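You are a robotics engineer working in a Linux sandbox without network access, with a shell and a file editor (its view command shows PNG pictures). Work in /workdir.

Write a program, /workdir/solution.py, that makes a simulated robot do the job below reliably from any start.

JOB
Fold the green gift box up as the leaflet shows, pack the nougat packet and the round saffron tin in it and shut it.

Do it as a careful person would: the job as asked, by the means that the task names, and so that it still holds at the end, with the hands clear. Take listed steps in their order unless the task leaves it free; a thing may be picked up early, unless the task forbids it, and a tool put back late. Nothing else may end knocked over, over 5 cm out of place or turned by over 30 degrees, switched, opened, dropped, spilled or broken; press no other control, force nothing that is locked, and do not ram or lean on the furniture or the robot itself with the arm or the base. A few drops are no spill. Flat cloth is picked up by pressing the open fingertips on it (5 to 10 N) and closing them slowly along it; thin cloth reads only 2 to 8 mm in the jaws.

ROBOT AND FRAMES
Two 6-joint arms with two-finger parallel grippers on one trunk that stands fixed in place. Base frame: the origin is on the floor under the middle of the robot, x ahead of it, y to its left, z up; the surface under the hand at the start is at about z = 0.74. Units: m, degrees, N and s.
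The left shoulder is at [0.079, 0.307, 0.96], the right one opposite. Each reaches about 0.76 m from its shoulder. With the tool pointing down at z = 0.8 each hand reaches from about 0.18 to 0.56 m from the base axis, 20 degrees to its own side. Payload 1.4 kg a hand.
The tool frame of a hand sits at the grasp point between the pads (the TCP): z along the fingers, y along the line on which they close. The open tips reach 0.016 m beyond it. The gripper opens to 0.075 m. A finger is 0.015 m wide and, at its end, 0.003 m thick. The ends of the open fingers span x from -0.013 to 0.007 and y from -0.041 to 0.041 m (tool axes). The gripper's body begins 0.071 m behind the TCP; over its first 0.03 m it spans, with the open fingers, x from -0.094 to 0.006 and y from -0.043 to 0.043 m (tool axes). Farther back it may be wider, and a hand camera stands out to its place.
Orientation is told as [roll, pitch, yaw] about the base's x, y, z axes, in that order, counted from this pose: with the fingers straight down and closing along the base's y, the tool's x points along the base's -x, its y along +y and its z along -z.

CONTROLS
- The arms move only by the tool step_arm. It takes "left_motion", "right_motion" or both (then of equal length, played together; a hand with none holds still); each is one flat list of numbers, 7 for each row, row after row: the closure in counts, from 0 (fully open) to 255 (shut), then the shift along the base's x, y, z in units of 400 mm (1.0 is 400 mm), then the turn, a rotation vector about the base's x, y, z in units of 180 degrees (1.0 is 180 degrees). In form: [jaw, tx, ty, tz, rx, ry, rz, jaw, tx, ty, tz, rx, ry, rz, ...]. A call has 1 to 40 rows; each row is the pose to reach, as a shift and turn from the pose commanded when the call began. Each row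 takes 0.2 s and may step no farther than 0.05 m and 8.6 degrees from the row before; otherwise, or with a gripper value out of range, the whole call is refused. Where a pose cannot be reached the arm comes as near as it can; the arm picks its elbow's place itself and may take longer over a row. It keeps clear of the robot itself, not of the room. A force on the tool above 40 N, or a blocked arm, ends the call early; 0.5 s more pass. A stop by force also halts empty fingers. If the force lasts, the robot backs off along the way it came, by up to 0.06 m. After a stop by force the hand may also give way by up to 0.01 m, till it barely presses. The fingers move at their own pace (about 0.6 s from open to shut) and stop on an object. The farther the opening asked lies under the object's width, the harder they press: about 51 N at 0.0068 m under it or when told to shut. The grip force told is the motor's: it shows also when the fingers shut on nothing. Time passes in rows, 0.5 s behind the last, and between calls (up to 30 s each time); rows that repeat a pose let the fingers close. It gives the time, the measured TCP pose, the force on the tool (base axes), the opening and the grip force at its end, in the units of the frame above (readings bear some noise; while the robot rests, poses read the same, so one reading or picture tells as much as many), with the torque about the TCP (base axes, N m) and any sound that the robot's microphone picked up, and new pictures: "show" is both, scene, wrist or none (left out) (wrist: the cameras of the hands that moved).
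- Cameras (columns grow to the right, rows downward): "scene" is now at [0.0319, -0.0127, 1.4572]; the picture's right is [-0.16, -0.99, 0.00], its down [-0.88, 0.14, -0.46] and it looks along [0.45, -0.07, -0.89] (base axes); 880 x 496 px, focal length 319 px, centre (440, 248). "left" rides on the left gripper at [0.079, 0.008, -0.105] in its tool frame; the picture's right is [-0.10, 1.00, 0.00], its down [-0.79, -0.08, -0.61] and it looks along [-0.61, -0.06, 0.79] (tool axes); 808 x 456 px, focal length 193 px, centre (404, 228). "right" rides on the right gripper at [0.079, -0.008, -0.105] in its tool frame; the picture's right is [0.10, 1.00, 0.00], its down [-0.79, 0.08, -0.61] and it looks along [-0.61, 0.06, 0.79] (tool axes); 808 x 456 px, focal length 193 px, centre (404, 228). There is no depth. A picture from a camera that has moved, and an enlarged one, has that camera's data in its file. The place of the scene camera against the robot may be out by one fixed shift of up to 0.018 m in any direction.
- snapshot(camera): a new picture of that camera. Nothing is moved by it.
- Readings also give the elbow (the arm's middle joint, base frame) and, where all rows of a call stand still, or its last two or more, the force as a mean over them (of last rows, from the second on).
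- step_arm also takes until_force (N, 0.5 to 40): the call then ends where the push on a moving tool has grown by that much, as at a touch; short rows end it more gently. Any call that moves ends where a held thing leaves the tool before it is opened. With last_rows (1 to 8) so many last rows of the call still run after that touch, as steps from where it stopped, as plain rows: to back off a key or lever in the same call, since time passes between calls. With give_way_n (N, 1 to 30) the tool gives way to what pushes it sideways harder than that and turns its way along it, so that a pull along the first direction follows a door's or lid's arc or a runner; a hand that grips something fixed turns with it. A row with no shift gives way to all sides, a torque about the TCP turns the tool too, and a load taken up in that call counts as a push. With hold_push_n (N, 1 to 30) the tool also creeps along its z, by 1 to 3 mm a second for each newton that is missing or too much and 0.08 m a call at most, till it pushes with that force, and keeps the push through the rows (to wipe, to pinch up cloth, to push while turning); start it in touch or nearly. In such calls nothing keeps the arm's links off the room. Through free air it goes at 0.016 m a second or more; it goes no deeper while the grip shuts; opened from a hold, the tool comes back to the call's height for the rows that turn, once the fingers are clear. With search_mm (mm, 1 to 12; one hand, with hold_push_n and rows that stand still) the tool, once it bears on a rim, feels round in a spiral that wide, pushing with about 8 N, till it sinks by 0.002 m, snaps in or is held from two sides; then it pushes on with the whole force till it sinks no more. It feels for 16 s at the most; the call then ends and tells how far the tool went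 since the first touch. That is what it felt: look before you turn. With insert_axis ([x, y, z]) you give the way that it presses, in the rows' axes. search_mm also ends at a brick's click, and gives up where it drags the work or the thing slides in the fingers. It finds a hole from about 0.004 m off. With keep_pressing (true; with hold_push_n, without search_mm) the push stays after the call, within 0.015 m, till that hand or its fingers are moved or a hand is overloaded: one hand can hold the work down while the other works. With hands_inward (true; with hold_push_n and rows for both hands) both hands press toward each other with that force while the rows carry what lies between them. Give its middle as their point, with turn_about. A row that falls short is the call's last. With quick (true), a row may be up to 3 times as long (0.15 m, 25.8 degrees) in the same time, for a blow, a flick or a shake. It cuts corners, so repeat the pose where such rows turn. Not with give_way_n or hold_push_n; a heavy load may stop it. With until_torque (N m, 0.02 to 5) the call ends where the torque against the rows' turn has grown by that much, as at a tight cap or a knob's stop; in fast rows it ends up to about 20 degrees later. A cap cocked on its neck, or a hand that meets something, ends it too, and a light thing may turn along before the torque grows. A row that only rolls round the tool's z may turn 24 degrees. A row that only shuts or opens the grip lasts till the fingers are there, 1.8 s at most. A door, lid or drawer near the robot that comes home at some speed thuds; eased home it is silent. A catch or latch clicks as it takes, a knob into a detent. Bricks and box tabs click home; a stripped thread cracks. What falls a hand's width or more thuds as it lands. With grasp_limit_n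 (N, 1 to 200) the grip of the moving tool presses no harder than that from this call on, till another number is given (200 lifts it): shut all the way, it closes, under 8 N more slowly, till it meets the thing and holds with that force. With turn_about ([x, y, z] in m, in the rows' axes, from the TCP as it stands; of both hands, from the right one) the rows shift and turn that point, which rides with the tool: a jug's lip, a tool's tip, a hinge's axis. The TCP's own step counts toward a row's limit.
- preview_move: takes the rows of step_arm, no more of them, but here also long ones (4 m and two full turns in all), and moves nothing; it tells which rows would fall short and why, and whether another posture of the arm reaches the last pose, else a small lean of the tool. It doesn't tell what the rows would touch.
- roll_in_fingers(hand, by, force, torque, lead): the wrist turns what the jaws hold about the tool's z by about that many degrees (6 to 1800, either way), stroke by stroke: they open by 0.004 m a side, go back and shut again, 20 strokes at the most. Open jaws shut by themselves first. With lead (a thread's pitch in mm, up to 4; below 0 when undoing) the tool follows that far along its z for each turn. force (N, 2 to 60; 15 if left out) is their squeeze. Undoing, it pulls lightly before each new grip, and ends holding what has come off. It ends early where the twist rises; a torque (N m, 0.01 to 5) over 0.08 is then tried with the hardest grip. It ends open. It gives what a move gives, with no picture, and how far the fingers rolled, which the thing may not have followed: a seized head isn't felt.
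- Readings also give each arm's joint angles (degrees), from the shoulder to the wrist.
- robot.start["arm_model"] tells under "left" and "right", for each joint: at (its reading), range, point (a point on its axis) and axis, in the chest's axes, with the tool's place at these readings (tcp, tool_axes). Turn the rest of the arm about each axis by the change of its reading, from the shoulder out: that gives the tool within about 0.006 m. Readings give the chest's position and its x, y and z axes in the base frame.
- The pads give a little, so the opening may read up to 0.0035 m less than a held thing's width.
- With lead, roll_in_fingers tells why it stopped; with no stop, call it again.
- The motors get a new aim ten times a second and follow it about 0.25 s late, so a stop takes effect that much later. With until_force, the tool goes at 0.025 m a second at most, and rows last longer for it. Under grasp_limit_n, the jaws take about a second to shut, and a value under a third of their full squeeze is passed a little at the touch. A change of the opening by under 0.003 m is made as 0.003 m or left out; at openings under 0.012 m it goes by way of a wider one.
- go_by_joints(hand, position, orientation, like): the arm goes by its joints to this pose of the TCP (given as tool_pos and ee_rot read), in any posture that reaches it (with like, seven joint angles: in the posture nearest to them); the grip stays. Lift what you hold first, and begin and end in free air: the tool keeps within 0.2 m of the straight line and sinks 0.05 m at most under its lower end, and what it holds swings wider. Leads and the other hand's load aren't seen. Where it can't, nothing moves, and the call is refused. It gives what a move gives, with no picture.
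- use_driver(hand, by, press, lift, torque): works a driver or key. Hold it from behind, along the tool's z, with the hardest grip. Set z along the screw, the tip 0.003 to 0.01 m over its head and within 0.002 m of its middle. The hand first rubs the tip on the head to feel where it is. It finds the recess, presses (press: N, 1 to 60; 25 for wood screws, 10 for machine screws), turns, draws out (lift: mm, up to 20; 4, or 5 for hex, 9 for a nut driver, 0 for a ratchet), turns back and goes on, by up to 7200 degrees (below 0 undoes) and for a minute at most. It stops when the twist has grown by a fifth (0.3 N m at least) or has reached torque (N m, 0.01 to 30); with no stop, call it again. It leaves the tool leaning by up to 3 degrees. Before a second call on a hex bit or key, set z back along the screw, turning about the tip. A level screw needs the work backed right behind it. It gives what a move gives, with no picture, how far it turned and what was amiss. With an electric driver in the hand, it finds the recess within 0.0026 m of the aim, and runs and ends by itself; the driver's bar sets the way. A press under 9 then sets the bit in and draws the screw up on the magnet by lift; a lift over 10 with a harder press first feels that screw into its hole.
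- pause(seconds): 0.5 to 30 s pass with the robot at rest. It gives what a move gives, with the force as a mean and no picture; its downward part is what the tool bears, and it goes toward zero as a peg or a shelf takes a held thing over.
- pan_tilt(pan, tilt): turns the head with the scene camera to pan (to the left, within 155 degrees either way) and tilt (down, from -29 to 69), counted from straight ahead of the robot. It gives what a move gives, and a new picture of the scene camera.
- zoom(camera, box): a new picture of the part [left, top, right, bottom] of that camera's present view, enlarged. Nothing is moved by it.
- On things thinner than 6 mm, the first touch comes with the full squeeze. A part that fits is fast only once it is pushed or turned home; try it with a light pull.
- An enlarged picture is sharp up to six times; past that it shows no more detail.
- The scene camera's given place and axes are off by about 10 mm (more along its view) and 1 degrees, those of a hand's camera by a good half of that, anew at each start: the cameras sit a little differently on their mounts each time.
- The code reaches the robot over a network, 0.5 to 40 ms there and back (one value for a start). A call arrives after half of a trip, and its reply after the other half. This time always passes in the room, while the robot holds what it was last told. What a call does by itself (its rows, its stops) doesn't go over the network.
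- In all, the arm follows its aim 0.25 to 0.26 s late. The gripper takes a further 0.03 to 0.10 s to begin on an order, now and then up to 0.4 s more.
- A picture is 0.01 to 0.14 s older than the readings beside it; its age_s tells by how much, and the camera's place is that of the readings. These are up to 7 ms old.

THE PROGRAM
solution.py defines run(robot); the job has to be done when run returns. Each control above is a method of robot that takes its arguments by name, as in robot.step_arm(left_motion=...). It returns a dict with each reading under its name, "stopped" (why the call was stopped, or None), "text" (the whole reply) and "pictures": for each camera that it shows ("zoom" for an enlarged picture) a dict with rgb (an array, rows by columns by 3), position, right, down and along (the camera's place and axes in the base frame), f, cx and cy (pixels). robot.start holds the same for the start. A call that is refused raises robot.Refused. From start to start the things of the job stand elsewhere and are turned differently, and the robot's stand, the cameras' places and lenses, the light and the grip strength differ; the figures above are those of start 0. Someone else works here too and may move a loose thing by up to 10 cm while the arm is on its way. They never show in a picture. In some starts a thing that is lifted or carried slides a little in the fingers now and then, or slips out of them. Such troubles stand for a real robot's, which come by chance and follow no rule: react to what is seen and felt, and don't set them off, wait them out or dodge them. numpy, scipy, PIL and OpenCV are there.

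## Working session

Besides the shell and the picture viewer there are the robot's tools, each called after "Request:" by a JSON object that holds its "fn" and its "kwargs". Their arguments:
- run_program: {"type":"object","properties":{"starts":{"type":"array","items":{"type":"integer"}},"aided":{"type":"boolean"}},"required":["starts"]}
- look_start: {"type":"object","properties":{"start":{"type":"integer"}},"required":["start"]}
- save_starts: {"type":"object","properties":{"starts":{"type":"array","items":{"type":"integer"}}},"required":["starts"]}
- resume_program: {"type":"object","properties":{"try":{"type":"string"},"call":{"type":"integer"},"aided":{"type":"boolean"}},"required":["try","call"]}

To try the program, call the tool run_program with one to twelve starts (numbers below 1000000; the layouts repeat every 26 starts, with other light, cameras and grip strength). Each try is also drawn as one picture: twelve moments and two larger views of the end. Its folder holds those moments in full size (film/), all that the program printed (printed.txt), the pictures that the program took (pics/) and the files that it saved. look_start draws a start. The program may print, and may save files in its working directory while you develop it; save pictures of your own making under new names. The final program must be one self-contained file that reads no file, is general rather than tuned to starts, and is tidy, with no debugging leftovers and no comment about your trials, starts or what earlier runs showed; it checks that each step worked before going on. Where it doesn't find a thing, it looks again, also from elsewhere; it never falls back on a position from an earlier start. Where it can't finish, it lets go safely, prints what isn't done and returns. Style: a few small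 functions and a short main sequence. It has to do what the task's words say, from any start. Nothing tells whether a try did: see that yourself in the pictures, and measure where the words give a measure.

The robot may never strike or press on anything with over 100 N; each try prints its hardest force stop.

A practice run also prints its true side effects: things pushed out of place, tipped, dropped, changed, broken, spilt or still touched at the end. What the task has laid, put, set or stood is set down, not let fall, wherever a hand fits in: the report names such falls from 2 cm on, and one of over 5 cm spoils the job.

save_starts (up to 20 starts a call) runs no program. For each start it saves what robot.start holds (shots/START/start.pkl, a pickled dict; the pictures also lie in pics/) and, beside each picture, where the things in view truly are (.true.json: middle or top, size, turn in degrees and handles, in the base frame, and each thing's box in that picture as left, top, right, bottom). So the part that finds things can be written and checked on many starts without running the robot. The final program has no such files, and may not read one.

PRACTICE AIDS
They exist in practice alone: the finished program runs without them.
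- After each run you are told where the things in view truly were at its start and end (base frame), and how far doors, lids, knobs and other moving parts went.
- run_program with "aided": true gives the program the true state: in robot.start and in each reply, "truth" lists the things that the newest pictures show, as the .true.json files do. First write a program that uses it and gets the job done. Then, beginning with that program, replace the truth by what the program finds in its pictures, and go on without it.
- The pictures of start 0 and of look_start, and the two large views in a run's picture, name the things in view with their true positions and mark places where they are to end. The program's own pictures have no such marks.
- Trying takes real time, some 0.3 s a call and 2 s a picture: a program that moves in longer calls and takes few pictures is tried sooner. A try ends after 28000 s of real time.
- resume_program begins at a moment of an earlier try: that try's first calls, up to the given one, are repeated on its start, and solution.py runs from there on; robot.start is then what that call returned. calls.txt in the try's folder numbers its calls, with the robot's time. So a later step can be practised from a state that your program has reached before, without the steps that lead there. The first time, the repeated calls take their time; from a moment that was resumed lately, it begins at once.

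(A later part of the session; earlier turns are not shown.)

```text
truly, parts that move: green gift box front wall turns from 90 (shut) to 0 (open) degrees: 0 at the start, 0 to 155.1 on the way, 90 at the end; green gift box right front ear turns from 90 (shut) to 0 (open) degrees: -0 at the start, -61.9 to 150.5 on the way, 89.5 at the end; green gift box right outer wall turns from 90 (shut) to 0 (open) degrees: -0 at the start, -0 to 90.5 on the way, 89.6 at the end; green gift box right inner wall turns from 90 (shut) to 0 (open) degrees: 0 at the start, 0 to 111.3 on the way, 101.1 at the end; green gift box right wall top turns from 90 (shut) to 0 (open) degrees: 0 at the start, -0.1 to 79.9 on the way, 78 at the end; green gift box back wall turns from 90 (shut) to 0 (open) degrees: -0 at the start, -0 to 162.7 on the way, 89.5 at the end; green gift box right back ear turns from 90 (shut) to 0 (open) degrees: 0 at the start, -78.8 to 160 on the way, 89.5 at the end; green gift box left front ear turns from 90 (shut) to 0 (open) degrees: -0 at the start, -61.9 to 161.2 on the way, 89.5 at the end
Interrupted: a move ended early: stopped in row 8 (left hand): the arm was blocked (hand on the other arm); the commanded pose is now the measured one
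Interrupted: the left hand cannot reach [-56.  43.  96.]
Interrupted: the left hand cannot reach [-56.  43.  96.]
Interrupted: the left hand cannot reach [-56.  43.  96.]
Interrupted: the left hand cannot reach [-56.  43.  96.]
Interrupted: the left hand cannot reach [-56.  43.  96.]
Stopped: a step failed 6 times. Not done: pack the nougat packet, pack the saffron tin, shut the lid.

start 110: the program ran to its end; ended at 1095 s after 377 calls; force stops 0; side effects: none; picture: runs/137_start110/film.png
truly, at the start (base frame, m): green gift box middle [0.345, 0.1, 0.741], turned -90.0 degrees; nougat packet middle [0.468, -0.291, 0.756], turned -55.0 degrees; green gift box inside top [0.349, 0.1, 0.743], turned -90.0 degrees; round saffron tin middle [0.391, -0.344, 0.756], turned -55.0 degrees; sweets board middle [0.428, -0.318, 0.744], turned -55.0 degrees; green gift box right inner wall middle [0.345, -0.088, 0.741], turned to 0.0 degrees (shut 90.0, open 0.0); green gift box right wall top middle [0.345, -0.056, 0.741], turned to 0.0 degrees (shut 90.0, open 0.0); green gift box left inner wall middle [0.345, 0.288, 0.741], turned to 0.0 degrees (shut 90.0, open 0.0); green gift box right outer wall middle [0.345, -0.023, 0.741], turned to -0.0 degrees (shut 90.0, open 0.0); green gift box right back ear middle [0.43, -0.015, 0.741], turned to 0.0 degrees (shut 90.0, open 0.0); green gift box left wall top middle [0.345, 0.256, 0.741], turned to 0.0 degrees (shut 90.0, open 0.0); green gift box right front ear middle [0.26, -0.015, 0.741], turned to -0.0 degrees (shut 90.0, open 0.0); green gift box left outer wall middle [0.345, 0.223, 0.741], turned to -0.0 degrees (shut 90.0, open 0.0); green gift box right lid wing middle [0.516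, -0.004, 0.741], turned to 0.0 degrees (shut 90.0, open 0.0); green gift box left back ear middle [0.43, 0.215, 0.741], turned to 0.0 degrees (shut 90.0, open 0.0); green gift box left front ear middle [0.26, 0.215, 0.741], turned to -0.0 degrees (shut 90.0, open 0.0)
truly, at the end (base frame, m): green gift box middle [0.365, 0.134, 0.742], turned -85.0 degrees; nougat packet middle [0.468, -0.291, 0.756], turned -55.0 degrees; green gift box inside top [0.369, 0.135, 0.743], turned -85.0 degrees; round saffron tin middle [0.391, -0.344, 0.756], turned -55.0 degrees; green gift box right inner wall middle [0.381, -0.053, 0.742], turned to 0.1 degrees (shut 90.0, open 0.0); green gift box right front ear middle [0.305, 0.014, 0.767], turned to 8.4 degrees (shut 90.0, open 0.0); green gift box left back ear middle [0.439, 0.256, 0.742], turned to 0.5 degrees (shut 90.0, open 0.0); green gift box right wall top middle [0.378, -0.021, 0.742], turned to -0.1 degrees (shut 90.0, open 0.0); green gift box left inner wall middle [0.349, 0.322, 0.742], turned to 0.0 degrees (shut 90.0, open 0.0); green gift box left wall top middle [0.351, 0.29, 0.742], turned to -0.0 degrees (shut 90.0, open 0.0); green gift box left lid wing middle [0.526, 0.252, 0.742], turned to 0.4 degrees (shut 90.0, open 0.0); green gift box left outer wall middle [0.354, 0.257, 0.742], turned to 0.0 degrees (shut 90.0, open 0.0); green gift box right outer wall middle [0.375, 0.012, 0.742], turned to 0.0 degrees (shut 90.0, open 0.0); sweets board middle [0.428, -0.318, 0.744], turned -55.0 degrees; green gift box left front ear middle [0.282, 0.243, 0.764], turned to 0.0 degrees (shut 90.0, open 0.0); green gift box right back ear middle [0.459, 0.027, 0.742], turned to 0.1 degrees (shut 90.0, open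 0.0)
truly, parts that move: green gift box right inner wall turns from 90 (shut) to 0 (open) degrees: 0 at the start, 0 to 0.1 on the way, 0.1 at the end; green gift box right wall top turns from 90 (shut) to 0 (open) degrees: 0 at the start, -0.1 to 1.6 on the way, -0.1 at the end; green gift box left inner wall turns from 90 (shut) to 0 (open) degrees: 0 at the start, 0 to 0.1 on the way, 0 at the end; green gift box right outer wall turns from 90 (shut) to 0 (open) degrees: -0 at the start, -2.1 to 0.1 on the way, 0 at the end; green gift box right back ear turns from 90 (shut) to 0 (open) degrees: 0 at the start, 0 to 0.1 on the way, 0.1 at the end; green gift box left wall top turns from 90 (shut) to 0 (open) degrees: 0 at the start, -0.1 to 0 on the way, -0 at the end; green gift box right front ear turns from 90 (shut) to 0 (open) degrees: -0 at the start, -0 to 42.4 on the way, 8.4 at the end; green gift box left outer wall turns from 90 (shut) to 0 (open) degrees: -0 at the start, -0 to 0.5 on the way, 0 at the end
Stopped: a step failed 6 times. Not done: stand the front wall up, bend the back wall, stand the back wall up, fold the left ears in, fold the right ears in, roll and lock the right wall, roll and lock the left wall, pack the nougat packet, pack the saffron tin, shut the lid.

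start 113: the program ran to its end; ended at 1045 s after 410 calls; force stops 0; side effects: none; picture: runs/137_start113/film.png
truly, at the start (base frame, m): green gift box middle [0.295, 0.15, 0.741], turned -90.0 degrees; nougat packet middle [0.326, -0.221, 0.756], turned -37.0 degrees; green gift box inside top [0.299, 0.15, 0.743], turned -90.0 degrees; round saffron tin middle [0.27, -0.295, 0.756], turned -37.0 degrees; green gift box right outer wall middle [0.295, 0.027, 0.741], turned to -0.0 degrees (shut 90.0, open 0.0); green gift box back wall middle [0.381, 0.15, 0.741], turned to -0.0 degrees (shut 90.0, open 0.0); green gift box right back ear middle [0.38, 0.035, 0.741], turned to 0.0 degrees (shut 90.0, open 0.0); green gift box right wall top middle [0.295, -0.006, 0.741], turned to 0.0 degrees (shut 90.0, open 0.0); green gift box front wall middle [0.209, 0.15, 0.741], turned to 0.0 degrees (shut 90.0, open 0.0); green gift box right front ear middle [0.21, 0.035, 0.741], turned to -0.0 degrees (shut 90.0, open 0.0); green gift box right inner wall middle [0.295, -0.038, 0.741], turned to 0.0 degrees (shut 90.0, open 0.0); sweets board middle [0.297, -0.259, 0.744], turned -37.0 degrees; green gift box lid middle [0.466, 0.15, 0.741], turned to -0.0 degrees (shut 90.0, open 0.0); green gift box right lid wing middle [0.466, 0.046, 0.741], turned to 0.0 degrees (shut 90.0, open 0.0); green gift box left outer wall middle [0.295, 0.273, 0.741], turned to -0.0 degrees (shut 90.0, open 0.0); green gift box left back ear middle [0.38, 0.265, 0.741], turned to 0.0 degrees (shut 90.0, open 0.0)
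truly, at the end (base frame, m): green gift box middle [0.399, 0.118, 0.741], turned -91.0 degrees; nougat packet middle [0.4, 0.148, 0.751], turned -1.0 degrees; green gift box inside top [0.403, 0.118, 0.743], turned -91.0 degrees; round saffron tin middle [0.405, 0.085, 0.751], turned -117.0 degrees; sweets board middle [0.297, -0.259, 0.744], turned -37.0 degrees; green gift box left wall top middle [0.4, 0.209, 0.801], turned to 79.6 degrees (shut 90.0, open 0.0); green gift box right wall top middle [0.398, 0.028, 0.801], turned to 80.5 degrees (shut 90.0, open 0.0); green gift box left front ear middle [0.368, 0.209, 0.77], turned to 89.5 degrees (shut 90.0, open 0.0); green gift box left outer wall middle [0.4, 0.212, 0.771], turned to 89.6 degrees (shut 90.0, open 0.0); green gift box left inner wall middle [0.4, 0.205, 0.773], turned to 99.6 degrees (shut 90.0, open 0.0); green gift box right outer wall middle [0.398, 0.025, 0.771], turned to 89.6 degrees (shut 90.0, open 0.0); green gift box right front ear middle [0.366, 0.029, 0.77], turned to 89.5 degrees (shut 90.0, open 0.0); green gift box left lid wing middle [0.401, 0.198, 0.777], turned to 96.6 degrees (shut 90.0, open 0.0); green gift box right inner wall middle [0.398, 0.032, 0.773], turned to 98.7 degrees (shut 90.0, open 0.0); green gift box left back ear middle [0.431, 0.208, 0.769], turned to 89.5 degrees (shut 90.0, open 0.0); green gift box right lid wing middle [0.399, 0.041, 0.777], turned to 103.3 degrees (shut 90.0, open 0.0)
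truly, parts that move: green gift box right outer wall turns from 90 (shut) to 0 (open) degrees: -0 at the start, -1.8 to 90.4 on the way, 89.6 at the end; green gift box back wall turns from 90 (shut) to 0 (open) degrees: -0 at the start, -0.1 to 162.1 on the way, 91.3 at the end; green gift box right back ear turns from 90 (shut) to 0 (open) degrees: 0 at the start, -77.3 to 155.5 on the way, 89.5 at the end; green gift box right wall top turns from 90 (shut) to 0 (open) degrees: 0 at the start, -0.1 to 93.2 on the way, 80.5 at the end; green gift box front wall turns from 90 (shut) to 0 (open) degrees: 0 at the start, 0 to 159.4 on the way, 89.3 at the end; green gift box right front ear turns from 90 (shut) to 0 (open) degrees: -0 at the start, -72.8 to 152.9 on the way, 89.5 at the end; green gift box right inner wall turns from 90 (shut) to 0 (open) degrees: 0 at the start, 0 to 101.8 on the way, 98.7 at the end; green gift box lid turns from 90 (shut) to 0 (open) degrees: -0 at the start, -22.2 to 91.5 on the way, 91.5 at the end
The box is folded, packed and shut.

start 115: the program ran to its end; ended at 1023 s after 408 calls; force stops 0; side effects: none; picture: runs/137_start115/film.png
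truly, at the start (base frame, m): green gift box middle [0.395, 0.15, 0.741], turned -90.0 degrees; nougat packet middle [0.467, -0.281, 0.756], turned -174.0 degrees; green gift box inside top [0.399, 0.15, 0.743], turned -90.0 degrees; round saffron tin middle [0.457, -0.188, 0.756], turned -174.0 degrees; green gift box left inner wall middle [0.395, 0.338, 0.741], turned to 0.0 degrees (shut 90.0, open 0.0); green gift box left front ear middle [0.31, 0.265, 0.741], turned to -0.0 degrees (shut 90.0, open 0.0); green gift box left wall top middle [0.395, 0.306, 0.741], turned to 0.0 degrees (shut 90.0, open 0.0); green gift box left outer wall middle [0.395, 0.273, 0.741], turned to -0.0 degrees (shut 90.0, open 0.0); green gift box left back ear middle [0.48, 0.265, 0.741], turned to 0.0 degrees (shut 90.0, open 0.0); sweets board middle [0.462, -0.233, 0.744], turned -174.0 degrees; green gift box front wall middle [0.309, 0.15, 0.741], turned to 0.0 degrees (shut 90.0, open 0.0); green gift box left lid wing middle [0.566, 0.253, 0.741], turned to 0.0 degrees (shut 90.0, open 0.0)
truly, at the end (base frame, m): green gift box middle [0.398, 0.131, 0.741], turned -91.0 degrees; green gift box inside top [0.402, 0.131, 0.743], turned -91.0 degrees; sweets board middle [0.462, -0.233, 0.744], turned -174.0 degrees; green gift box left wall top middle [0.4, 0.222, 0.801], turned to 80.6 degrees (shut 90.0, open 0.0); green gift box right wall top middle [0.396, 0.041, 0.801], turned to 80.5 degrees (shut 90.0, open 0.0); green gift box left front ear middle [0.368, 0.222, 0.77], turned to 89.5 degrees (shut 90.0, open 0.0); green gift box left outer wall middle [0.4, 0.225, 0.771], turned to 89.6 degrees (shut 90.0, open 0.0); green gift box left inner wall middle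 [0.399, 0.218, 0.773], turned to 98.6 degrees (shut 90.0, open 0.0); green gift box left lid wing middle [0.4, 0.211, 0.777], turned to 96.5 degrees (shut 90.0, open 0.0); green gift box right outer wall middle [0.396, 0.038, 0.771], turned to 89.6 degrees (shut 90.0, open 0.0); green gift box right front ear middle [0.365, 0.042, 0.77], turned to 89.5 degrees (shut 90.0, open 0.0); green gift box right inner wall middle [0.397, 0.045, 0.773], turned to 98.8 degrees (shut 90.0, open 0.0); green gift box left back ear middle [0.431, 0.221, 0.769], turned to 89.5 degrees (shut 90.0, open 0.0); green gift box right lid wing middle [0.397, 0.054, 0.777], turned to 103.3 degrees (shut 90.0, open 0.0); green gift box right back ear middle [0.428, 0.041, 0.769], turned to 89.5 degrees (shut 90.0, open 0.0); green gift box lid middle [0.399, 0.131, 0.798], turned to 91.5 degrees (shut 90.0, open 0.0)
truly, parts that move: green gift box left inner wall turns from 90 (shut) to 0 (open) degrees: 0 at the start, 0 to 100.1 on the way, 98.6 at the end; green gift box left front ear turns from 90 (shut) to 0 (open) degrees: -0 at the start, -68.4 to 158 on the way, 89.5 at the end; green gift box left wall top turns from 90 (shut) to 0 (open) degrees: 0 at the start, -0.1 to 99.5 on the way, 80.6 at the end; green gift box left outer wall turns from 90 (shut) to 0 (open) degrees: -0 at the start, -2 to 90.5 on the way, 89.6 at the end; green gift box left back ear turns from 90 (shut) to 0 (open) degrees: 0 at the start, -77.4 to 161.3 on the way, 89.5 at the end; green gift box front wall turns from 90 (shut) to 0 (open) degrees: 0 at the start, 0 to 158 on the way, 89.3 at the end; green gift box left lid wing turns from 90 (shut) to 0 (open) degrees: 0 at the start, -0.1 to 172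 on the way, 96.5 at the end; green gift box right inner wall turns from 90 (shut) to 0 (open) degrees: 0 at the start, 0 to 110.7 on the way, 98.8 at the end
The box is folded, packed and shut.

start 116: the program ran to its end; ended at 800 s after 309 calls; force stops 1, the hardest at 40 N; side effects: none; picture: runs/137_start116/film.png
truly, at the start (base frame, m): green gift box middle [0.345, 0.2, 0.741], turned -90.0 degrees; nougat packet middle [0.434, -0.145, 0.756], turned 9.0 degrees; green gift box inside top [0.349, 0.2, 0.743], turned -90.0 degrees; round saffron tin middle [0.448, -0.237, 0.756], turned 9.0 degrees; green gift box right inner wall middle [0.345, 0.012, 0.741], turned to 0.0 degrees (shut 90.0, open 0.0); green gift box right wall top middle [0.345, 0.044, 0.741], turned to 0.0 degrees (shut 90.0, open 0.0); green gift box right outer wall middle [0.345, 0.077, 0.741], turned to -0.0 degrees (shut 90.0, open 0.0); sweets board middle [0.441, -0.193, 0.744], turned 9.0 degrees; green gift box right front ear middle [0.26, 0.085, 0.741], turned to -0.0 degrees (shut 90.0, open 0.0); green gift box front wall middle [0.259, 0.2, 0.741], turned to 0.0 degrees (shut 90.0, open 0.0); green gift box right back ear middle [0.43, 0.085, 0.741], turned to 0.0 degrees (shut 90.0, open 0.0); green gift box back wall middle [0.431, 0.2, 0.741], turned to -0.0 degrees (shut 90.0, open 0.0); green gift box left front ear middle [0.26, 0.315, 0.741], turned to -0.0 degrees (shut 90.0, open 0.0); green gift box left outer wall middle [0.345, 0.323, 0.741], turned to -0.0 degrees (shut 90.0, open 0.0); green gift box right lid wing middle [0.516, 0.096, 0.741], turned to 0.0 degrees (shut 90.0, open 0.0); green gift box left wall top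 middle [0.345, 0.356, 0.741], turned to 0.0 degrees (shut 90.0, open 0.0)
truly, at the end (base frame, m): green gift box middle [0.249, -0.13, 0.794], turned -73.0 degrees; nougat packet middle [0.396, -0.177, 0.756], turned 0.0 degrees; green gift box inside top [0.252, -0.129, 0.791], turned -73.0 degrees; round saffron tin middle [0.447, -0.237, 0.756], turned 9.0 degrees; green gift box right inner wall middle [0.333, -0.211, 0.821], turned to 59.3 degrees (shut 90.0, open 0.0); green gift box right front ear middle [0.289, -0.215, 0.839], turned to 81.8 degrees (shut 90.0, open 0.0); green gift box front wall middle [0.25, -0.129, 0.86], turned to 84.0 degrees (shut 90.0, open 0.0); green gift box right wall top middle [0.329, -0.241, 0.816], turned to 50.0 degrees (shut 90.0, open 0.0); green gift box right outer wall middle [0.302, -0.231, 0.804], turned to 50.8 degrees (shut 90.0, open 0.0); green gift box right back ear middle [0.315, -0.207, 0.777], turned to 84.8 degrees (shut 90.0, open 0.0); green gift box right lid wing middle [0.408, -0.191, 0.771], turned to -1.9 degrees (shut 90.0, open 0.0); green gift box lid middle [0.377, -0.092, 0.771], turned to -17.4 degrees (shut 90.0, open 0.0); green gift box back wall middle [0.299, -0.116, 0.754], turned to 87.8 degrees (shut 90.0, open 0.0); green gift box left front ear middle [0.235, -0.036, 0.838], turned to 81.2 degrees (shut 90.0, open 0.0); green gift box tuck flap middle [0.454, -0.069, 0.778], turned to -0.3 degrees (shut 90.0, open 0.0); sweets board middle [0.439, -0.193, 0.744], turned 9.0 degrees
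truly, parts that move: green gift box right inner wall turns from 90 (shut) to 0 (open) degrees: 0 at the start, 0 to 106.2 on the way, 59.3 at the end; green gift box right wall top turns from 90 (shut) to 0 (open) degrees: 0 at the start, -0.1 to 93.6 on the way, 50 at the end; green gift box right outer wall turns from 90 (shut) to 0 (open) degrees: -0 at the start, -1.1 to 90.4 on the way, 50.8 at the end; green gift box right front ear turns from 90 (shut) to 0 (open) degrees: -0 at the start, -71.9 to 154.1 on the way, 81.8 at the end; green gift box front wall turns from 90 (shut) to 0 (open) degrees: 0 at the start, 0 to 159.1 on the way, 84 at the end; green gift box right back ear turns from 90 (shut) to 0 (open) degrees: 0 at the start, -77.3 to 156.7 on the way, 84.8 at the end; green gift box back wall turns from 90 (shut) to 0 (open) degrees: -0 at the start, -0 to 162.1 on the way, 87.8 at the end; green gift box left front ear turns from 90 (shut) to 0 (open) degrees: -0 at the start, -71.9 to 155.2 on the way, 81.2 at the end
Interrupted: a move ended early: stopped in row 9 (left hand): the force on the tool passed its limit at 40 N (the readings are from after the stop); the commanded pose is now the measured one
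Interrupted: a move ended early: left hand out of reach, approached as far as the arm can: row 20 (row 20: the arm would meet the other arm; short by 0.023 m and 1.0 degrees)
Interrupted: a move ended early: left hand out of reach, approached as far as the arm can: row 21 (row 21: the arm would meet the other arm; short by 0.01 m and 1.0 degrees)
Interrupted: a move ended early: left hand out of reach, approached as far as the arm can: row 21 (row 21: the arm would meet the other arm; short by 0.008 m and 1.0 degrees)
Interrupted: a move ended early: left hand out of reach, approached as far as the arm can: row 21 (row 21: the arm would meet the other arm; short by 0.008 m and 1.0 degrees)
Interrupted: a move ended early: left hand out of reach, approached as far as the arm can: row 22 (row 22: the arm would meet the other arm; short by 0.01 m and 1.0 degrees)
Stopped: a step failed 6 times. Not done: roll and lock the right wall, roll and lock the left wall, pack the nougat packet, pack the saffron tin, shut the lid.

start 117: the program ran to its end; ended at 1043 s after 406 calls; force stops 0; side effects: none; picture: runs/137_start117/film.png
truly, at the start (base frame, m): green gift box middle [0.395, 0.1, 0.741], turned -90.0 degrees; nougat packet middle [0.498, -0.268, 0.756], turned -31.0 degrees; green gift box inside top [0.399, 0.1, 0.743], turned -90.0 degrees; round saffron tin middle [0.45, -0.348, 0.756], turned -31.0 degrees; green gift box front wall middle [0.309, 0.1, 0.741], turned to 0.0 degrees (shut 90.0, open 0.0); green gift box right front ear middle [0.31, -0.015, 0.741], turned to -0.0 degrees (shut 90.0, open 0.0); green gift box right outer wall middle [0.395, -0.023, 0.741], turned to -0.0 degrees (shut 90.0, open 0.0);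 green gift box left front ear middle [0.31, 0.215, 0.741], turned to -0.0 degrees (shut 90.0, open 0.0); green gift box right wall top middle [0.395, -0.056, 0.741], turned to 0.0 degrees (shut 90.0, open 0.0); green gift box back wall middle [0.481, 0.1, 0.741], turned to -0.0 degrees (shut 90.0, open 0.0); green gift box left outer wall middle [0.395, 0.223, 0.741], turned to -0.0 degrees (shut 90.0, open 0.0); green gift box right back ear middle [0.48, -0.015, 0.741], turned to 0.0 degrees (shut 90.0, open 0.0); green gift box right inner wall middle [0.395, -0.088, 0.741], turned to 0.0 degrees (shut 90.0, open 0.0); green gift box left wall top middle [0.395, 0.256, 0.741], turned to 0.0 degrees (shut 90.0, open 0.0); green gift box left back ear middle [0.48, 0.215, 0.741], turned to 0.0 degrees (shut 90.0, open 0.0); green gift box left inner wall middle [0.395, 0.288, 0.741], turned to 0.0 degrees (shut 90.0, open 0.0)
truly, at the end (base frame, m): green gift box middle [0.393, 0.109, 0.741], turned -91.0 degrees; green gift box inside top [0.397, 0.109, 0.743], turned -91.0 degrees; green gift box left wall top middle [0.394, 0.199, 0.801], turned to 79.9 degrees (shut 90.0, open 0.0); green gift box right wall top middle [0.392, 0.019, 0.801], turned to 79.5 degrees (shut 90.0, open 0.0); green gift box left outer wall middle [0.394, 0.202, 0.771], turned to 89.6 degrees (shut 90.0, open 0.0); green gift box left front ear middle [0.362, 0.199, 0.77], turned to 89.5 degrees (shut 90.0, open 0.0); green gift box right front ear middle [0.36, 0.019, 0.77], turned to 89.5 degrees (shut 90.0, open 0.0); green gift box right outer wall middle [0.391, 0.015, 0.771], turned to 89.6 degrees (shut 90.0, open 0.0); green gift box left inner wall middle [0.394, 0.195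, 0.773], turned to 99.3 degrees (shut 90.0, open 0.0); green gift box left lid wing middle [0.394, 0.188, 0.777], turned to 96.4 degrees (shut 90.0, open 0.0); green gift box right inner wall middle [0.392, 0.022, 0.773], turned to 99.7 degrees (shut 90.0, open 0.0); green gift box left back ear middle [0.425, 0.199, 0.769], turned to 89.5 degrees (shut 90.0, open 0.0); green gift box right lid wing middle [0.392, 0.032, 0.777], turned to 103.3 degrees (shut 90.0, open 0.0); green gift box right back ear middle [0.423, 0.018, 0.769], turned to 89.5 degrees (shut 90.0, open 0.0); sweets board middle [0.473, -0.309, 0.744], turned -31.0 degrees; green gift box lid middle [0.393, 0.109, 0.798], turned to 91.5 degrees (shut 90.0, open 0.0)
truly, parts that move: green gift box front wall turns from 90 (shut) to 0 (open) degrees: 0 at the start, 0 to 160.1 on the way, 89.3 at the end; green gift box right front ear turns from 90 (shut) to 0 (open) degrees: -0 at the start, -75.2 to 155.2 on the way, 89.5 at the end; green gift box right outer wall turns from 90 (shut) to 0 (open) degrees: -0 at the start, -1.7 to 90.6 on the way, 89.6 at the end; green gift box left front ear turns from 90 (shut) to 0 (open) degrees: -0 at the start, -75.2 to 158.6 on the way, 89.5 at the end; green gift box right wall top turns from 90 (shut) to 0 (open) degrees: 0 at the start, -0.1 to 96.9 on the way, 79.5 at the end; green gift box back wall turns from 90 (shut) to 0 (open) degrees: -0 at the start, -0 to 162.3 on the way, 91.3 at the end; green gift box left outer wall turns from 90 (shut) to 0 (open) degrees: -0 at the start, -1 to 90.5 on the way, 89.6 at the end; green gift box right back ear turns from 90 (shut) to 0 (open) degrees: 0 at the start, -78.3 to 156.5 on the way, 89.5 at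 the end
The box is folded, packed and shut.

start 118: the program ran to its end; ended at 1022 s after 403 calls; force stops 0; side effects: none; picture: runs/137_start118/film.png
truly, at the start (base frame, m): green gift box middle [0.345, 0.1, 0.741], turned -90.0 degrees; nougat packet middle [0.34, -0.329, 0.756], turned -171.0 degrees; green gift box inside top [0.349, 0.1, 0.743], turned -90.0 degrees; round saffron tin middle [0.325, -0.237, 0.756], turned -171.0 degrees; green gift box front wall middle [0.259, 0.1, 0.741], turned to 0.0 degrees (shut 90.0, open 0.0); green gift box back wall middle [0.431, 0.1, 0.741], turned to -0.0 degrees (shut 90.0, open 0.0); green gift box right outer wall middle [0.345, -0.023, 0.741], turned to -0.0 degrees (shut 90.0, open 0.0); green gift box right front ear middle [0.26, -0.015, 0.741], turned to -0.0 degrees (shut 90.0, open 0.0); green gift box left outer wall middle [0.345, 0.223, 0.741], turned to -0.0 degrees (shut 90.0, open 0.0); green gift box left front ear middle [0.26, 0.215, 0.741], turned to -0.0 degrees (shut 90.0, open 0.0); green gift box right back ear middle [0.43, -0.015, 0.741], turned to 0.0 degrees (shut 90.0, open 0.0); green gift box right wall top middle [0.345, -0.056, 0.741], turned to 0.0 degrees (shut 90.0, open 0.0); green gift box left back ear middle [0.43, 0.215, 0.741], turned to 0.0 degrees (shut 90.0, open 0.0); green gift box left wall top middle [0.345, 0.256, 0.741], turned to 0.0 degrees (shut 90.0, open 0.0); green gift box right inner wall middle [0.345, -0.088, 0.741], turned to 0.0 degrees (shut 90.0, open 0.0); green gift box lid middle [0.516, 0.1, 0.741], turned to -0.0 degrees (shut 90.0, open 0.0)
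truly, at the end (base frame, m): green gift box middle [0.408, 0.114, 0.741], turned -92.0 degrees; nougat packet middle [0.411, 0.148, 0.751], turned 176.0 degrees; green gift box inside top [0.412, 0.114, 0.743], turned -92.0 degrees; round saffron tin middle [0.406, 0.083, 0.751], turned -129.0 degrees; sweets board middle [0.333, -0.281, 0.744], turned -171.0 degrees; green gift box left wall top middle [0.412, 0.204, 0.801], turned to 80.7 degrees (shut 90.0, open 0.0); green gift box right wall top middle [0.404, 0.024, 0.801], turned to 79.7 degrees (shut 90.0, open 0.0); green gift box left front ear middle [0.38, 0.205, 0.77], turned to 89.5 degrees (shut 90.0, open 0.0); green gift box left outer wall middle [0.412, 0.207, 0.771], turned to 89.6 degrees (shut 90.0, open 0.0); green gift box right outer wall middle [0.404, 0.02, 0.771], turned to 89.6 degrees (shut 90.0, open 0.0); green gift box right front ear middle [0.372, 0.025, 0.77], turned to 89.5 degrees (shut 90.0, open 0.0); green gift box left inner wall middle [0.412, 0.2, 0.773], turned to 98.6 degrees (shut 90.0, open 0.0); green gift box left lid wing middle [0.412, 0.193, 0.777], turned to 96.5 degrees (shut 90.0, open 0.0); green gift box right inner wall middle [0.404, 0.027, 0.773], turned to 99.5 degrees (shut 90.0, open 0.0); green gift box left back ear middle [0.443, 0.203, 0.769], turned to 89.5 degrees (shut 90.0, open 0.0); green gift box right lid wing middle [0.406, 0.037, 0.777], turned to 103.3 degrees (shut 90.0, open 0.0)
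truly, parts that move: green gift box front wall turns from 90 (shut) to 0 (open) degrees: 0 at the start, 0 to 159.9 on the way, 89.3 at the end; green gift box back wall turns from 90 (shut) to 0 (open) degrees: -0 at the start, -0 to 162.3 on the way, 91.3 at the end; green gift box right outer wall turns from 90 (shut) to 0 (open) degrees: -0 at the start, -1.5 to 90.4 on the way, 89.6 at the end; green gift box right front ear turns from 90 (shut) to 0 (open) degrees: -0 at the start, -74.5 to 151.3 on the way, 89.5 at the end; green gift box left outer wall turns from 90 (shut) to 0 (open) degrees: -0 at the start, -0.7 to 90.4 on the way, 89.6 at the end; green gift box left front ear turns from 90 (shut) to 0 (open) degrees: -0 at the start, -74.5 to 156 on the way, 89.5 at the end; green gift box right back ear turns from 90 (shut) to 0 (open) degrees: 0 at the start, -77.9 to 159.9 on the way, 89.5 at the end; green gift box right wall top turns from 90 (shut) to 0 (open) degrees: 0 at the start, -0.1 to 92.3 on the way, 79.7 at the end
The box is folded, packed and shut.

start 120: the program ran to its end; ended at 1029 s after 406 calls; force stops 0; side effects: none; picture: runs/137_start120/film.png
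truly, at the start (base frame, m): green gift box middle [0.445, 0.1, 0.741], turned -90.0 degrees; nougat packet middle [0.535, -0.274, 0.756], turned -22.0 degrees; green gift box inside top [0.449, 0.1, 0.743], turned -90.0 degrees; round saffron tin middle [0.501, -0.36, 0.756], turned -22.0 degrees; green gift box front wall middle [0.359, 0.1, 0.741], turned to 0.0 degrees (shut 90.0, open 0.0); green gift box right front ear middle [0.36, -0.015, 0.741], turned to -0.0 degrees (shut 90.0, open 0.0); green gift box left front ear middle [0.36, 0.215, 0.741], turned to -0.0 degrees (shut 90.0, open 0.0); green gift box right outer wall middle [0.445, -0.023, 0.741], turned to -0.0 degrees (shut 90.0, open 0.0); green gift box right wall top middle [0.445, -0.056, 0.741], turned to 0.0 degrees (shut 90.0, open 0.0); green gift box left outer wall middle [0.445, 0.223, 0.741], turned to -0.0 degrees (shut 90.0, open 0.0); green gift box back wall middle [0.531, 0.1, 0.741], turned to -0.0 degrees (shut 90.0, open 0.0); green gift box right inner wall middle [0.445, -0.088, 0.741], turned to 0.0 degrees (shut 90.0, open 0.0); green gift box left wall top middle [0.445, 0.256, 0.741], turned to 0.0 degrees (shut 90.0, open 0.0); green gift box right back ear middle [0.53, -0.015, 0.741], turned to 0.0 degrees (shut 90.0, open 0.0); green gift box left inner wall middle [0.445, 0.288, 0.741], turned to 0.0 degrees (shut 90.0, open 0.0); green gift box left back ear middle [0.53, 0.215, 0.741], turned to 0.0 degrees (shut 90.0, open 0.0)
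truly, at the end (base frame, m): green gift box middle [0.385, 0.137, 0.741], turned -89.0 degrees; green gift box inside top [0.389, 0.137, 0.743], turned -89.0 degrees; green gift box left wall top middle [0.384, 0.227, 0.801], turned to 80.5 degrees (shut 90.0, open 0.0); green gift box left outer wall middle [0.384, 0.23, 0.771], turned to 89.6 degrees (shut 90.0, open 0.0); green gift box right wall top middle [0.386, 0.047, 0.801], turned to 80.4 degrees (shut 90.0, open 0.0); green gift box left front ear middle [0.353, 0.227, 0.77], turned to 89.5 degrees (shut 90.0, open 0.0); green gift box left inner wall middle [0.384, 0.223, 0.773], turned to 98.8 degrees (shut 90.0, open 0.0); green gift box left lid wing middle [0.385, 0.216, 0.777], turned to 96.7 degrees (shut 90.0, open 0.0); green gift box left back ear middle [0.416, 0.227, 0.769], turned to 89.5 degrees (shut 90.0, open 0.0); green gift box right outer wall middle [0.386, 0.043, 0.771], turned to 89.6 degrees (shut 90.0, open 0.0); green gift box right front ear middle [0.354, 0.046, 0.77], turned to 89.5 degrees (shut 90.0, open 0.0); green gift box right inner wall middle [0.386, 0.05, 0.773], turned to 98.8 degrees (shut 90.0, open 0.0); green gift box right lid wing middle [0.387, 0.06, 0.777], turned to 103.3 degrees (shut 90.0, open 0.0); green gift box right back ear middle [0.417, 0.047, 0.769], turned to 89.5 degrees (shut 90.0, open 0.0); sweets board middle [0.518, -0.318, 0.744], turned -22.0 degrees; green gift box lid middle [0.386, 0.137, 0.798], turned to 91.5 degrees (shut 90.0, open 0.0)
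truly, parts that move: green gift box front wall turns from 90 (shut) to 0 (open) degrees: 0 at the start, 0 to 159.8 on the way, 89.3 at the end; green gift box right front ear turns from 90 (shut) to 0 (open) degrees: -0 at the start, -74.4 to 155.6 on the way, 89.5 at the end; green gift box left front ear turns from 90 (shut) to 0 (open) degrees: -0 at the start, -74.4 to 157.9 on the way, 89.5 at the end; green gift box right outer wall turns from 90 (shut) to 0 (open) degrees: -0 at the start, -1.2 to 90.6 on the way, 89.6 at the end; green gift box right wall top turns from 90 (shut) to 0 (open) degrees: 0 at the start, -0.1 to 97.8 on the way, 80.4 at the end; green gift box left outer wall turns from 90 (shut) to 0 (open) degrees: -0 at the start, -1.8 to 90.6 on the way, 89.6 at the end; green gift box back wall turns from 90 (shut) to 0 (open) degrees: -0 at the start, -0 to 162.3 on the way, 91.3 at the end; green gift box right inner wall turns from 90 (shut) to 0 (open) degrees: 0 at the start, 0 to 102.8 on the way, 98.8 at the end
The box is folded, packed and shut.

start 121: the program ran to its end; ended at 1060 s after 417 calls; force stops 0; side effects: none; picture: runs/137_start121/film.png
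truly, at the start (base frame, m): green gift box middle [0.345, 0.15, 0.741], turned -90.0 degrees; nougat packet middle [0.435, -0.248, 0.756], turned -102.0 degrees; green gift box inside top [0.349, 0.15, 0.743], turned -90.0 degrees; round saffron tin middle [0.344, -0.228, 0.756], turned -102.0 degrees; green gift box front wall middle [0.259, 0.15, 0.741], turned to 0.0 degrees (shut 90.0, open 0.0); green gift box left front ear middle [0.26, 0.265, 0.741], turned to -0.0 degrees (shut 90.0, open 0.0); green gift box left outer wall middle [0.345, 0.273, 0.741], turned to -0.0 degrees (shut 90.0, open 0.0); green gift box right front ear middle [0.26, 0.035, 0.741], turned to -0.0 degrees (shut 90.0, open 0.0); green gift box back wall middle [0.431, 0.15, 0.741], turned to -0.0 degrees (shut 90.0, open 0.0); green gift box right outer wall middle [0.345, 0.027, 0.741], turned to -0.0 degrees (shut 90.0, open 0.0); green gift box left wall top middle [0.345, 0.306, 0.741], turned to 0.0 degrees (shut 90.0, open 0.0); green gift box left back ear middle [0.43, 0.265, 0.741], turned to 0.0 degrees (shut 90.0, open 0.0); green gift box right wall top middle [0.345, -0.006, 0.741], turned to 0.0 degrees (shut 90.0, open 0.0); green gift box right back ear middle [0.43, 0.035, 0.741], turned to 0.0 degrees (shut 90.0, open 0.0); green gift box left inner wall middle [0.345, 0.338, 0.741], turned to 0.0 degrees (shut 90.0, open 0.0); green gift box right inner wall middle [0.345, -0.038, 0.741], turned to 0.0 degrees (shut 90.0, open 0.0)
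truly, at the end (base frame, m): green gift box middle [0.402, 0.115, 0.741], turned -90.0 degrees; nougat packet middle [0.404, 0.145, 0.751], turned 179.0 degrees; green gift box inside top [0.406, 0.115, 0.743], turned -90.0 degrees; round saffron tin middle [0.408, 0.084, 0.751], turned -141.0 degrees; sweets board middle [0.388, -0.238, 0.744], turned -102.0 degrees; green gift box right wall top middle [0.401, 0.025, 0.801], turned to 80.1 degrees (shut 90.0, open 0.0); green gift box left wall top middle [0.402, 0.205, 0.801], turned to 79.7 degrees (shut 90.0, open 0.0); green gift box right front ear middle [0.369, 0.025, 0.77], turned to 89.5 degrees (shut 90.0, open 0.0); green gift box right outer wall middle [0.401, 0.021, 0.771], turned to 89.6 degrees (shut 90.0, open 0.0); green gift box left front ear middle [0.37, 0.205, 0.77], turned to 89.5 degrees (shut 90.0, open 0.0); green gift box left outer wall middle [0.402, 0.208, 0.771], turned to 89.6 degrees (shut 90.0, open 0.0); green gift box right inner wall middle [0.401, 0.029, 0.773], turned to 99.1 degrees (shut 90.0, open 0.0); green gift box left inner wall middle [0.402, 0.201, 0.773], turned to 99.5 degrees (shut 90.0, open 0.0); green gift box left lid wing middle [0.403, 0.195, 0.777], turned to 95.6 degrees (shut 90.0, open 0.0); green gift box right lid wing middle [0.402, 0.038, 0.777], turned to 103.3 degrees (shut 90.0, open 0.0); green gift box right back ear middle [0.432, 0.025, 0.769], turned to 89.5 degrees (shut 90.0, open 0.0)
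truly, parts that move: green gift box front wall turns from 90 (shut) to 0 (open) degrees: 0 at the start, 0 to 159.9 on the way, 89.3 at the end; green gift box left front ear turns from 90 (shut) to 0 (open) degrees: -0 at the start, -74.8 to 155.7 on the way, 89.5 at the end; green gift box left outer wall turns from 90 (shut) to 0 (open) degrees: -0 at the start, -1.2 to 90.4 on the way, 89.6 at the end; green gift box right front ear turns from 90 (shut) to 0 (open) degrees: -0 at the start, -74.8 to 152 on the way, 89.5 at the end; green gift box back wall turns from 90 (shut) to 0 (open) degrees: -0 at the start, -0 to 162.2 on the way, 91.2 at the end; green gift box right outer wall turns from 90 (shut) to 0 (open) degrees: -0 at the start, -1.9 to 90.4 on the way, 89.6 at the end; green gift box left wall top turns from 90 (shut) to 0 (open) degrees: 0 at the start, -0.1 to 99 on the way, 79.7 at the end; green gift box left back ear turns from 90 (shut) to 0 (open) degrees: 0 at the start, -77.9 to 159.9 on the way, 89.5 at the end
The box is folded, packed and shut.

start 122: the program ran to its end; ended at 1014 s after 403 calls; force stops 0; side effects: none; picture: runs/137_start122/film.png
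truly, at the start (base frame, m): green gift box middle [0.392, 0.163, 0.741], turned -89.0 degrees; nougat packet middle [0.411, -0.302, 0.756], turned -174.0 degrees; green gift box inside top [0.396, 0.163, 0.743], turned -89.0 degrees; round saffron tin middle [0.401, -0.21, 0.756], turned -174.0 degrees; green gift box front wall middle [0.307, 0.162, 0.741], turned to 0.0 degrees (shut 90.0, open 0.0); green gift box right front ear middle [0.309, 0.047, 0.741], turned to -0.0 degrees (shut 90.0, open 0.0); green gift box left front ear middle [0.306, 0.276, 0.741], turned to -0.0 degrees (shut 90.0, open 0.0); green gift box right outer wall middle [0.394, 0.04, 0.741], turned to -0.0 degrees (shut 90.0, open 0.0); green gift box left outer wall middle [0.391, 0.286, 0.741], turned to -0.0 degrees (shut 90.0, open 0.0); green gift box right wall top middle [0.394, 0.007, 0.741], turned to 0.0 degrees (shut 90.0, open 0.0); green gift box back wall middle [0.478, 0.164, 0.741], turned to -0.0 degrees (shut 90.0, open 0.0); green gift box left wall top middle [0.39, 0.319, 0.741], turned to 0.0 degrees (shut 90.0, open 0.0); green gift box right inner wall middle [0.395, -0.025, 0.741], turned to 0.0 degrees (shut 90.0, open 0.0); green gift box right back ear middle [0.479, 0.049, 0.741], turned to 0.0 degrees (shut 90.0, open 0.0); green gift box left back ear middle [0.475, 0.279, 0.741], turned to 0.0 degrees (shut 90.0, open 0.0); green gift box left inner wall middle [0.39, 0.351, 0.741], turned to 0.0 degrees (shut 90.0, open 0.0)
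truly, at the end (base frame, m): green gift box middle [0.402, 0.12, 0.741], turned -93.0 degrees; nougat packet middle [0.406, 0.15, 0.751], turned 178.0 degrees; green gift box inside top [0.406, 0.12, 0.743], turned -93.0 degrees; round saffron tin middle [0.402, 0.086, 0.751], turned -174.0 degrees; sweets board middle [0.406, -0.254, 0.744], turned -174.0 degrees; green gift box left wall top middle [0.407, 0.21, 0.801], turned to 79.6 degrees (shut 90.0, open 0.0); green gift box right wall top middle [0.397, 0.03, 0.801], turned to 80.0 degrees (shut 90.0, open 0.0); green gift box left front ear middle [0.375, 0.212, 0.77], turned to 89.5 degrees (shut 90.0, open 0.0); green gift box left outer wall middle [0.407, 0.214, 0.771], turned to 89.6 degrees (shut 90.0, open 0.0); green gift box left inner wall middle [0.407, 0.206, 0.773], turned to 99.6 degrees (shut 90.0, open 0.0); green gift box right outer wall middle [0.397, 0.027, 0.771], turned to 89.6 degrees (shut 90.0, open 0.0); green gift box left lid wing middle [0.407, 0.2, 0.777], turned to 96.4 degrees (shut 90.0, open 0.0); green gift box right front ear middle [0.365, 0.032, 0.77], turned to 89.5 degrees (shut 90.0, open 0.0); green gift box right inner wall middle [0.397, 0.034, 0.773], turned to 99.2 degrees (shut 90.0, open 0.0); green gift box left back ear middle [0.438, 0.208, 0.769], turned to 89.5 degrees (shut 90.0, open 0.0); green gift box right lid wing middle [0.398, 0.043, 0.777], turned to 103.3 degrees (shut 90.0, open 0.0)
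truly, parts that move: green gift box front wall turns from 90 (shut) to 0 (open) degrees: 0 at the start, 0 to 159.1 on the way, 89.3 at the end; green gift box right front ear turns from 90 (shut) to 0 (open) degrees: -0 at the start, -71.9 to 155.2 on the way, 89.5 at the end; green gift box left front ear turns from 90 (shut) to 0 (open) degrees: -0 at the start, -71.9 to 154.9 on the way, 89.5 at the end; green gift box right outer wall turns from 90 (shut) to 0 (open) degrees: -0 at the start, -1.9 to 90.4 on the way, 89.6 at the end; green gift box left outer wall turns from 90 (shut) to 0 (open) degrees: -0 at the start, -2.7 to 90.4 on the way, 89.6 at the end; green gift box right wall top turns from 90 (shut) to 0 (open) degrees: 0 at the start, -0.1 to 95.5 on the way, 80 at the end; green gift box back wall turns from 90 (shut) to 0 (open) degrees: -0 at the start, -0 to 162 on the way, 91.3 at the end; green gift box left wall top turns from 90 (shut) to 0 (open) degrees: 0 at the start, -0.1 to 99.4 on the way, 79.6 at the end
The box is folded, packed and shut.
```

```bash
cd /workdir; cp solution.py /tmp/final_137.py; cp -r src /tmp/src_137; for s in 107 110 116; do echo $s $(ls runs/137_start$s/pics | grep png | sed 's/.png//; s/_zoom/z/; s/_right/r/; s/_left/l/; s/_scene/s/' | tail -n +40 | tr '\n' ' '); done; python3 - <<'EOF'
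import glob
from PIL import Image, ImageDraw
fs=sorted(glob.glob('/workdir/runs/137_start110/pics/*_zoom.png'))
fs=fs[7:23]
W=Image.new('RGB',(1600,900))
for i,f in enumerate(fs):
    im=Image.open(f).convert('RGB').resize((400,225)); ImageDraw.Draw(im).text((2,2),f[-12:],fill='red'); W.paste(im,(i%4*400,i//4*225))
W.save('/tmp/o.png')
EOF
```

```text
107 079r 081r 082r 083r 086z 088z 090z 101z 119z 121z 125z 141z 150z 153z 163z 180z 183z 191z 209z 217z 220z 245z 248z 273z 275z 290z 300z 325z 334z 336z 345z 372z 374z 376r 393z 395z 397z 399z 401z 403z 405z 408z 410z 412z 414z 416z
110 072r 073r 075r 077z 079z 082z 092z 111z 113z 117z 134z 143z 151z 159z 167z 169z 173z 190z 198z 206z 214z 221z 229z 231z 235z 252z 259z 267z 275z 282z 290z 292z 295z 312z 320z 327z 335z 342z 350z 352z 355z 372z 379z 387z 394z 401z 409z 411z 414z 431z
116 079r 081r 082r 083r 086z 088z 090z 101z 119z 121z 125z 143z 152z 154z 164z 182z 184z 192z 210z 219z 221z 247z 249z 275z 277z 292z 302z 319z 320z 327z 328z 335z 343z 350z 358z
```

View /tmp/o.png

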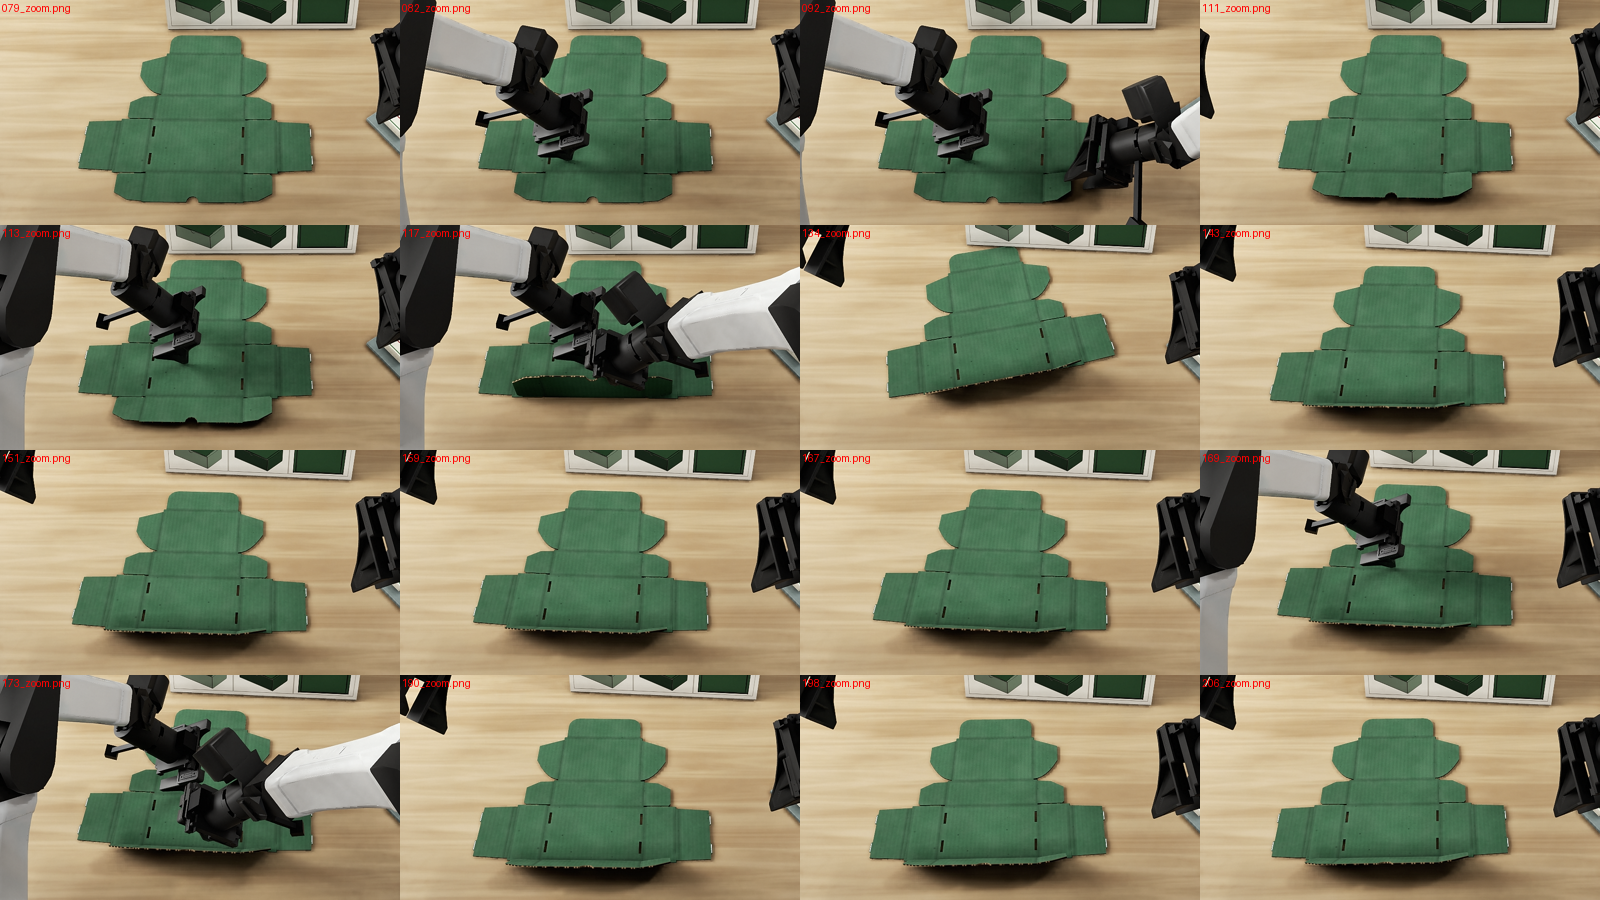

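```bash
cd /workdir; grep -c go_by runs/137_start1{07,10,16}/calls.txt; sed -n '86,108p' runs/137_start110/calls.txt | awk '{printf "%s:%s:%s ", $1,$2,substr($4,1,4)}'; echo; python3 - <<'EOF'
import glob
from PIL import Image, ImageDraw
fs=['/workdir/runs/137_start107/pics/%s.png'%n for n in ('300_zoom','325_zoom','336_zoom','345_zoom','372_zoom','374_zoom','376_right','393_zoom')]+['/workdir/runs/137_start116/pics/%s.png'%n for n in ('249_zoom','275_zoom','277_zoom','292_zoom','302_zoom','319_zoom','327_zoom','335_zoom')]
W=Image.new('RGB',(1600,900))
for i,f in enumerate(fs):
    im=Image.open(f).convert('RGB').resize((400,225)); ImageDraw.Draw(im).text((2,2),f[-21:],fill='red'); W.paste(im,(i%4*400,i//4*225))
W.save('/tmp/o.png')
EOF
```

```text
runs/137_start107/calls.txt:0
runs/137_start110/calls.txt:0
runs/137_start116/calls.txt:5
86:266.1:step 87:271.5:step 88:271.6:zoom 89:273.0:step 90:274.4:step 91:276.4:step 92:278.2:step 93:280.1:step 94:282.5:step 95:284.7:step 96:289.4:step 97:290.8:step 98:292.6:step 99:293.9:step 100:296.9:step 101:298.6:step 102:300.0:step 103:302.9:step 104:303.0:zoom 105:308.8:step 106:315.9:step 107:318.1:step 108:319.1:step 
```

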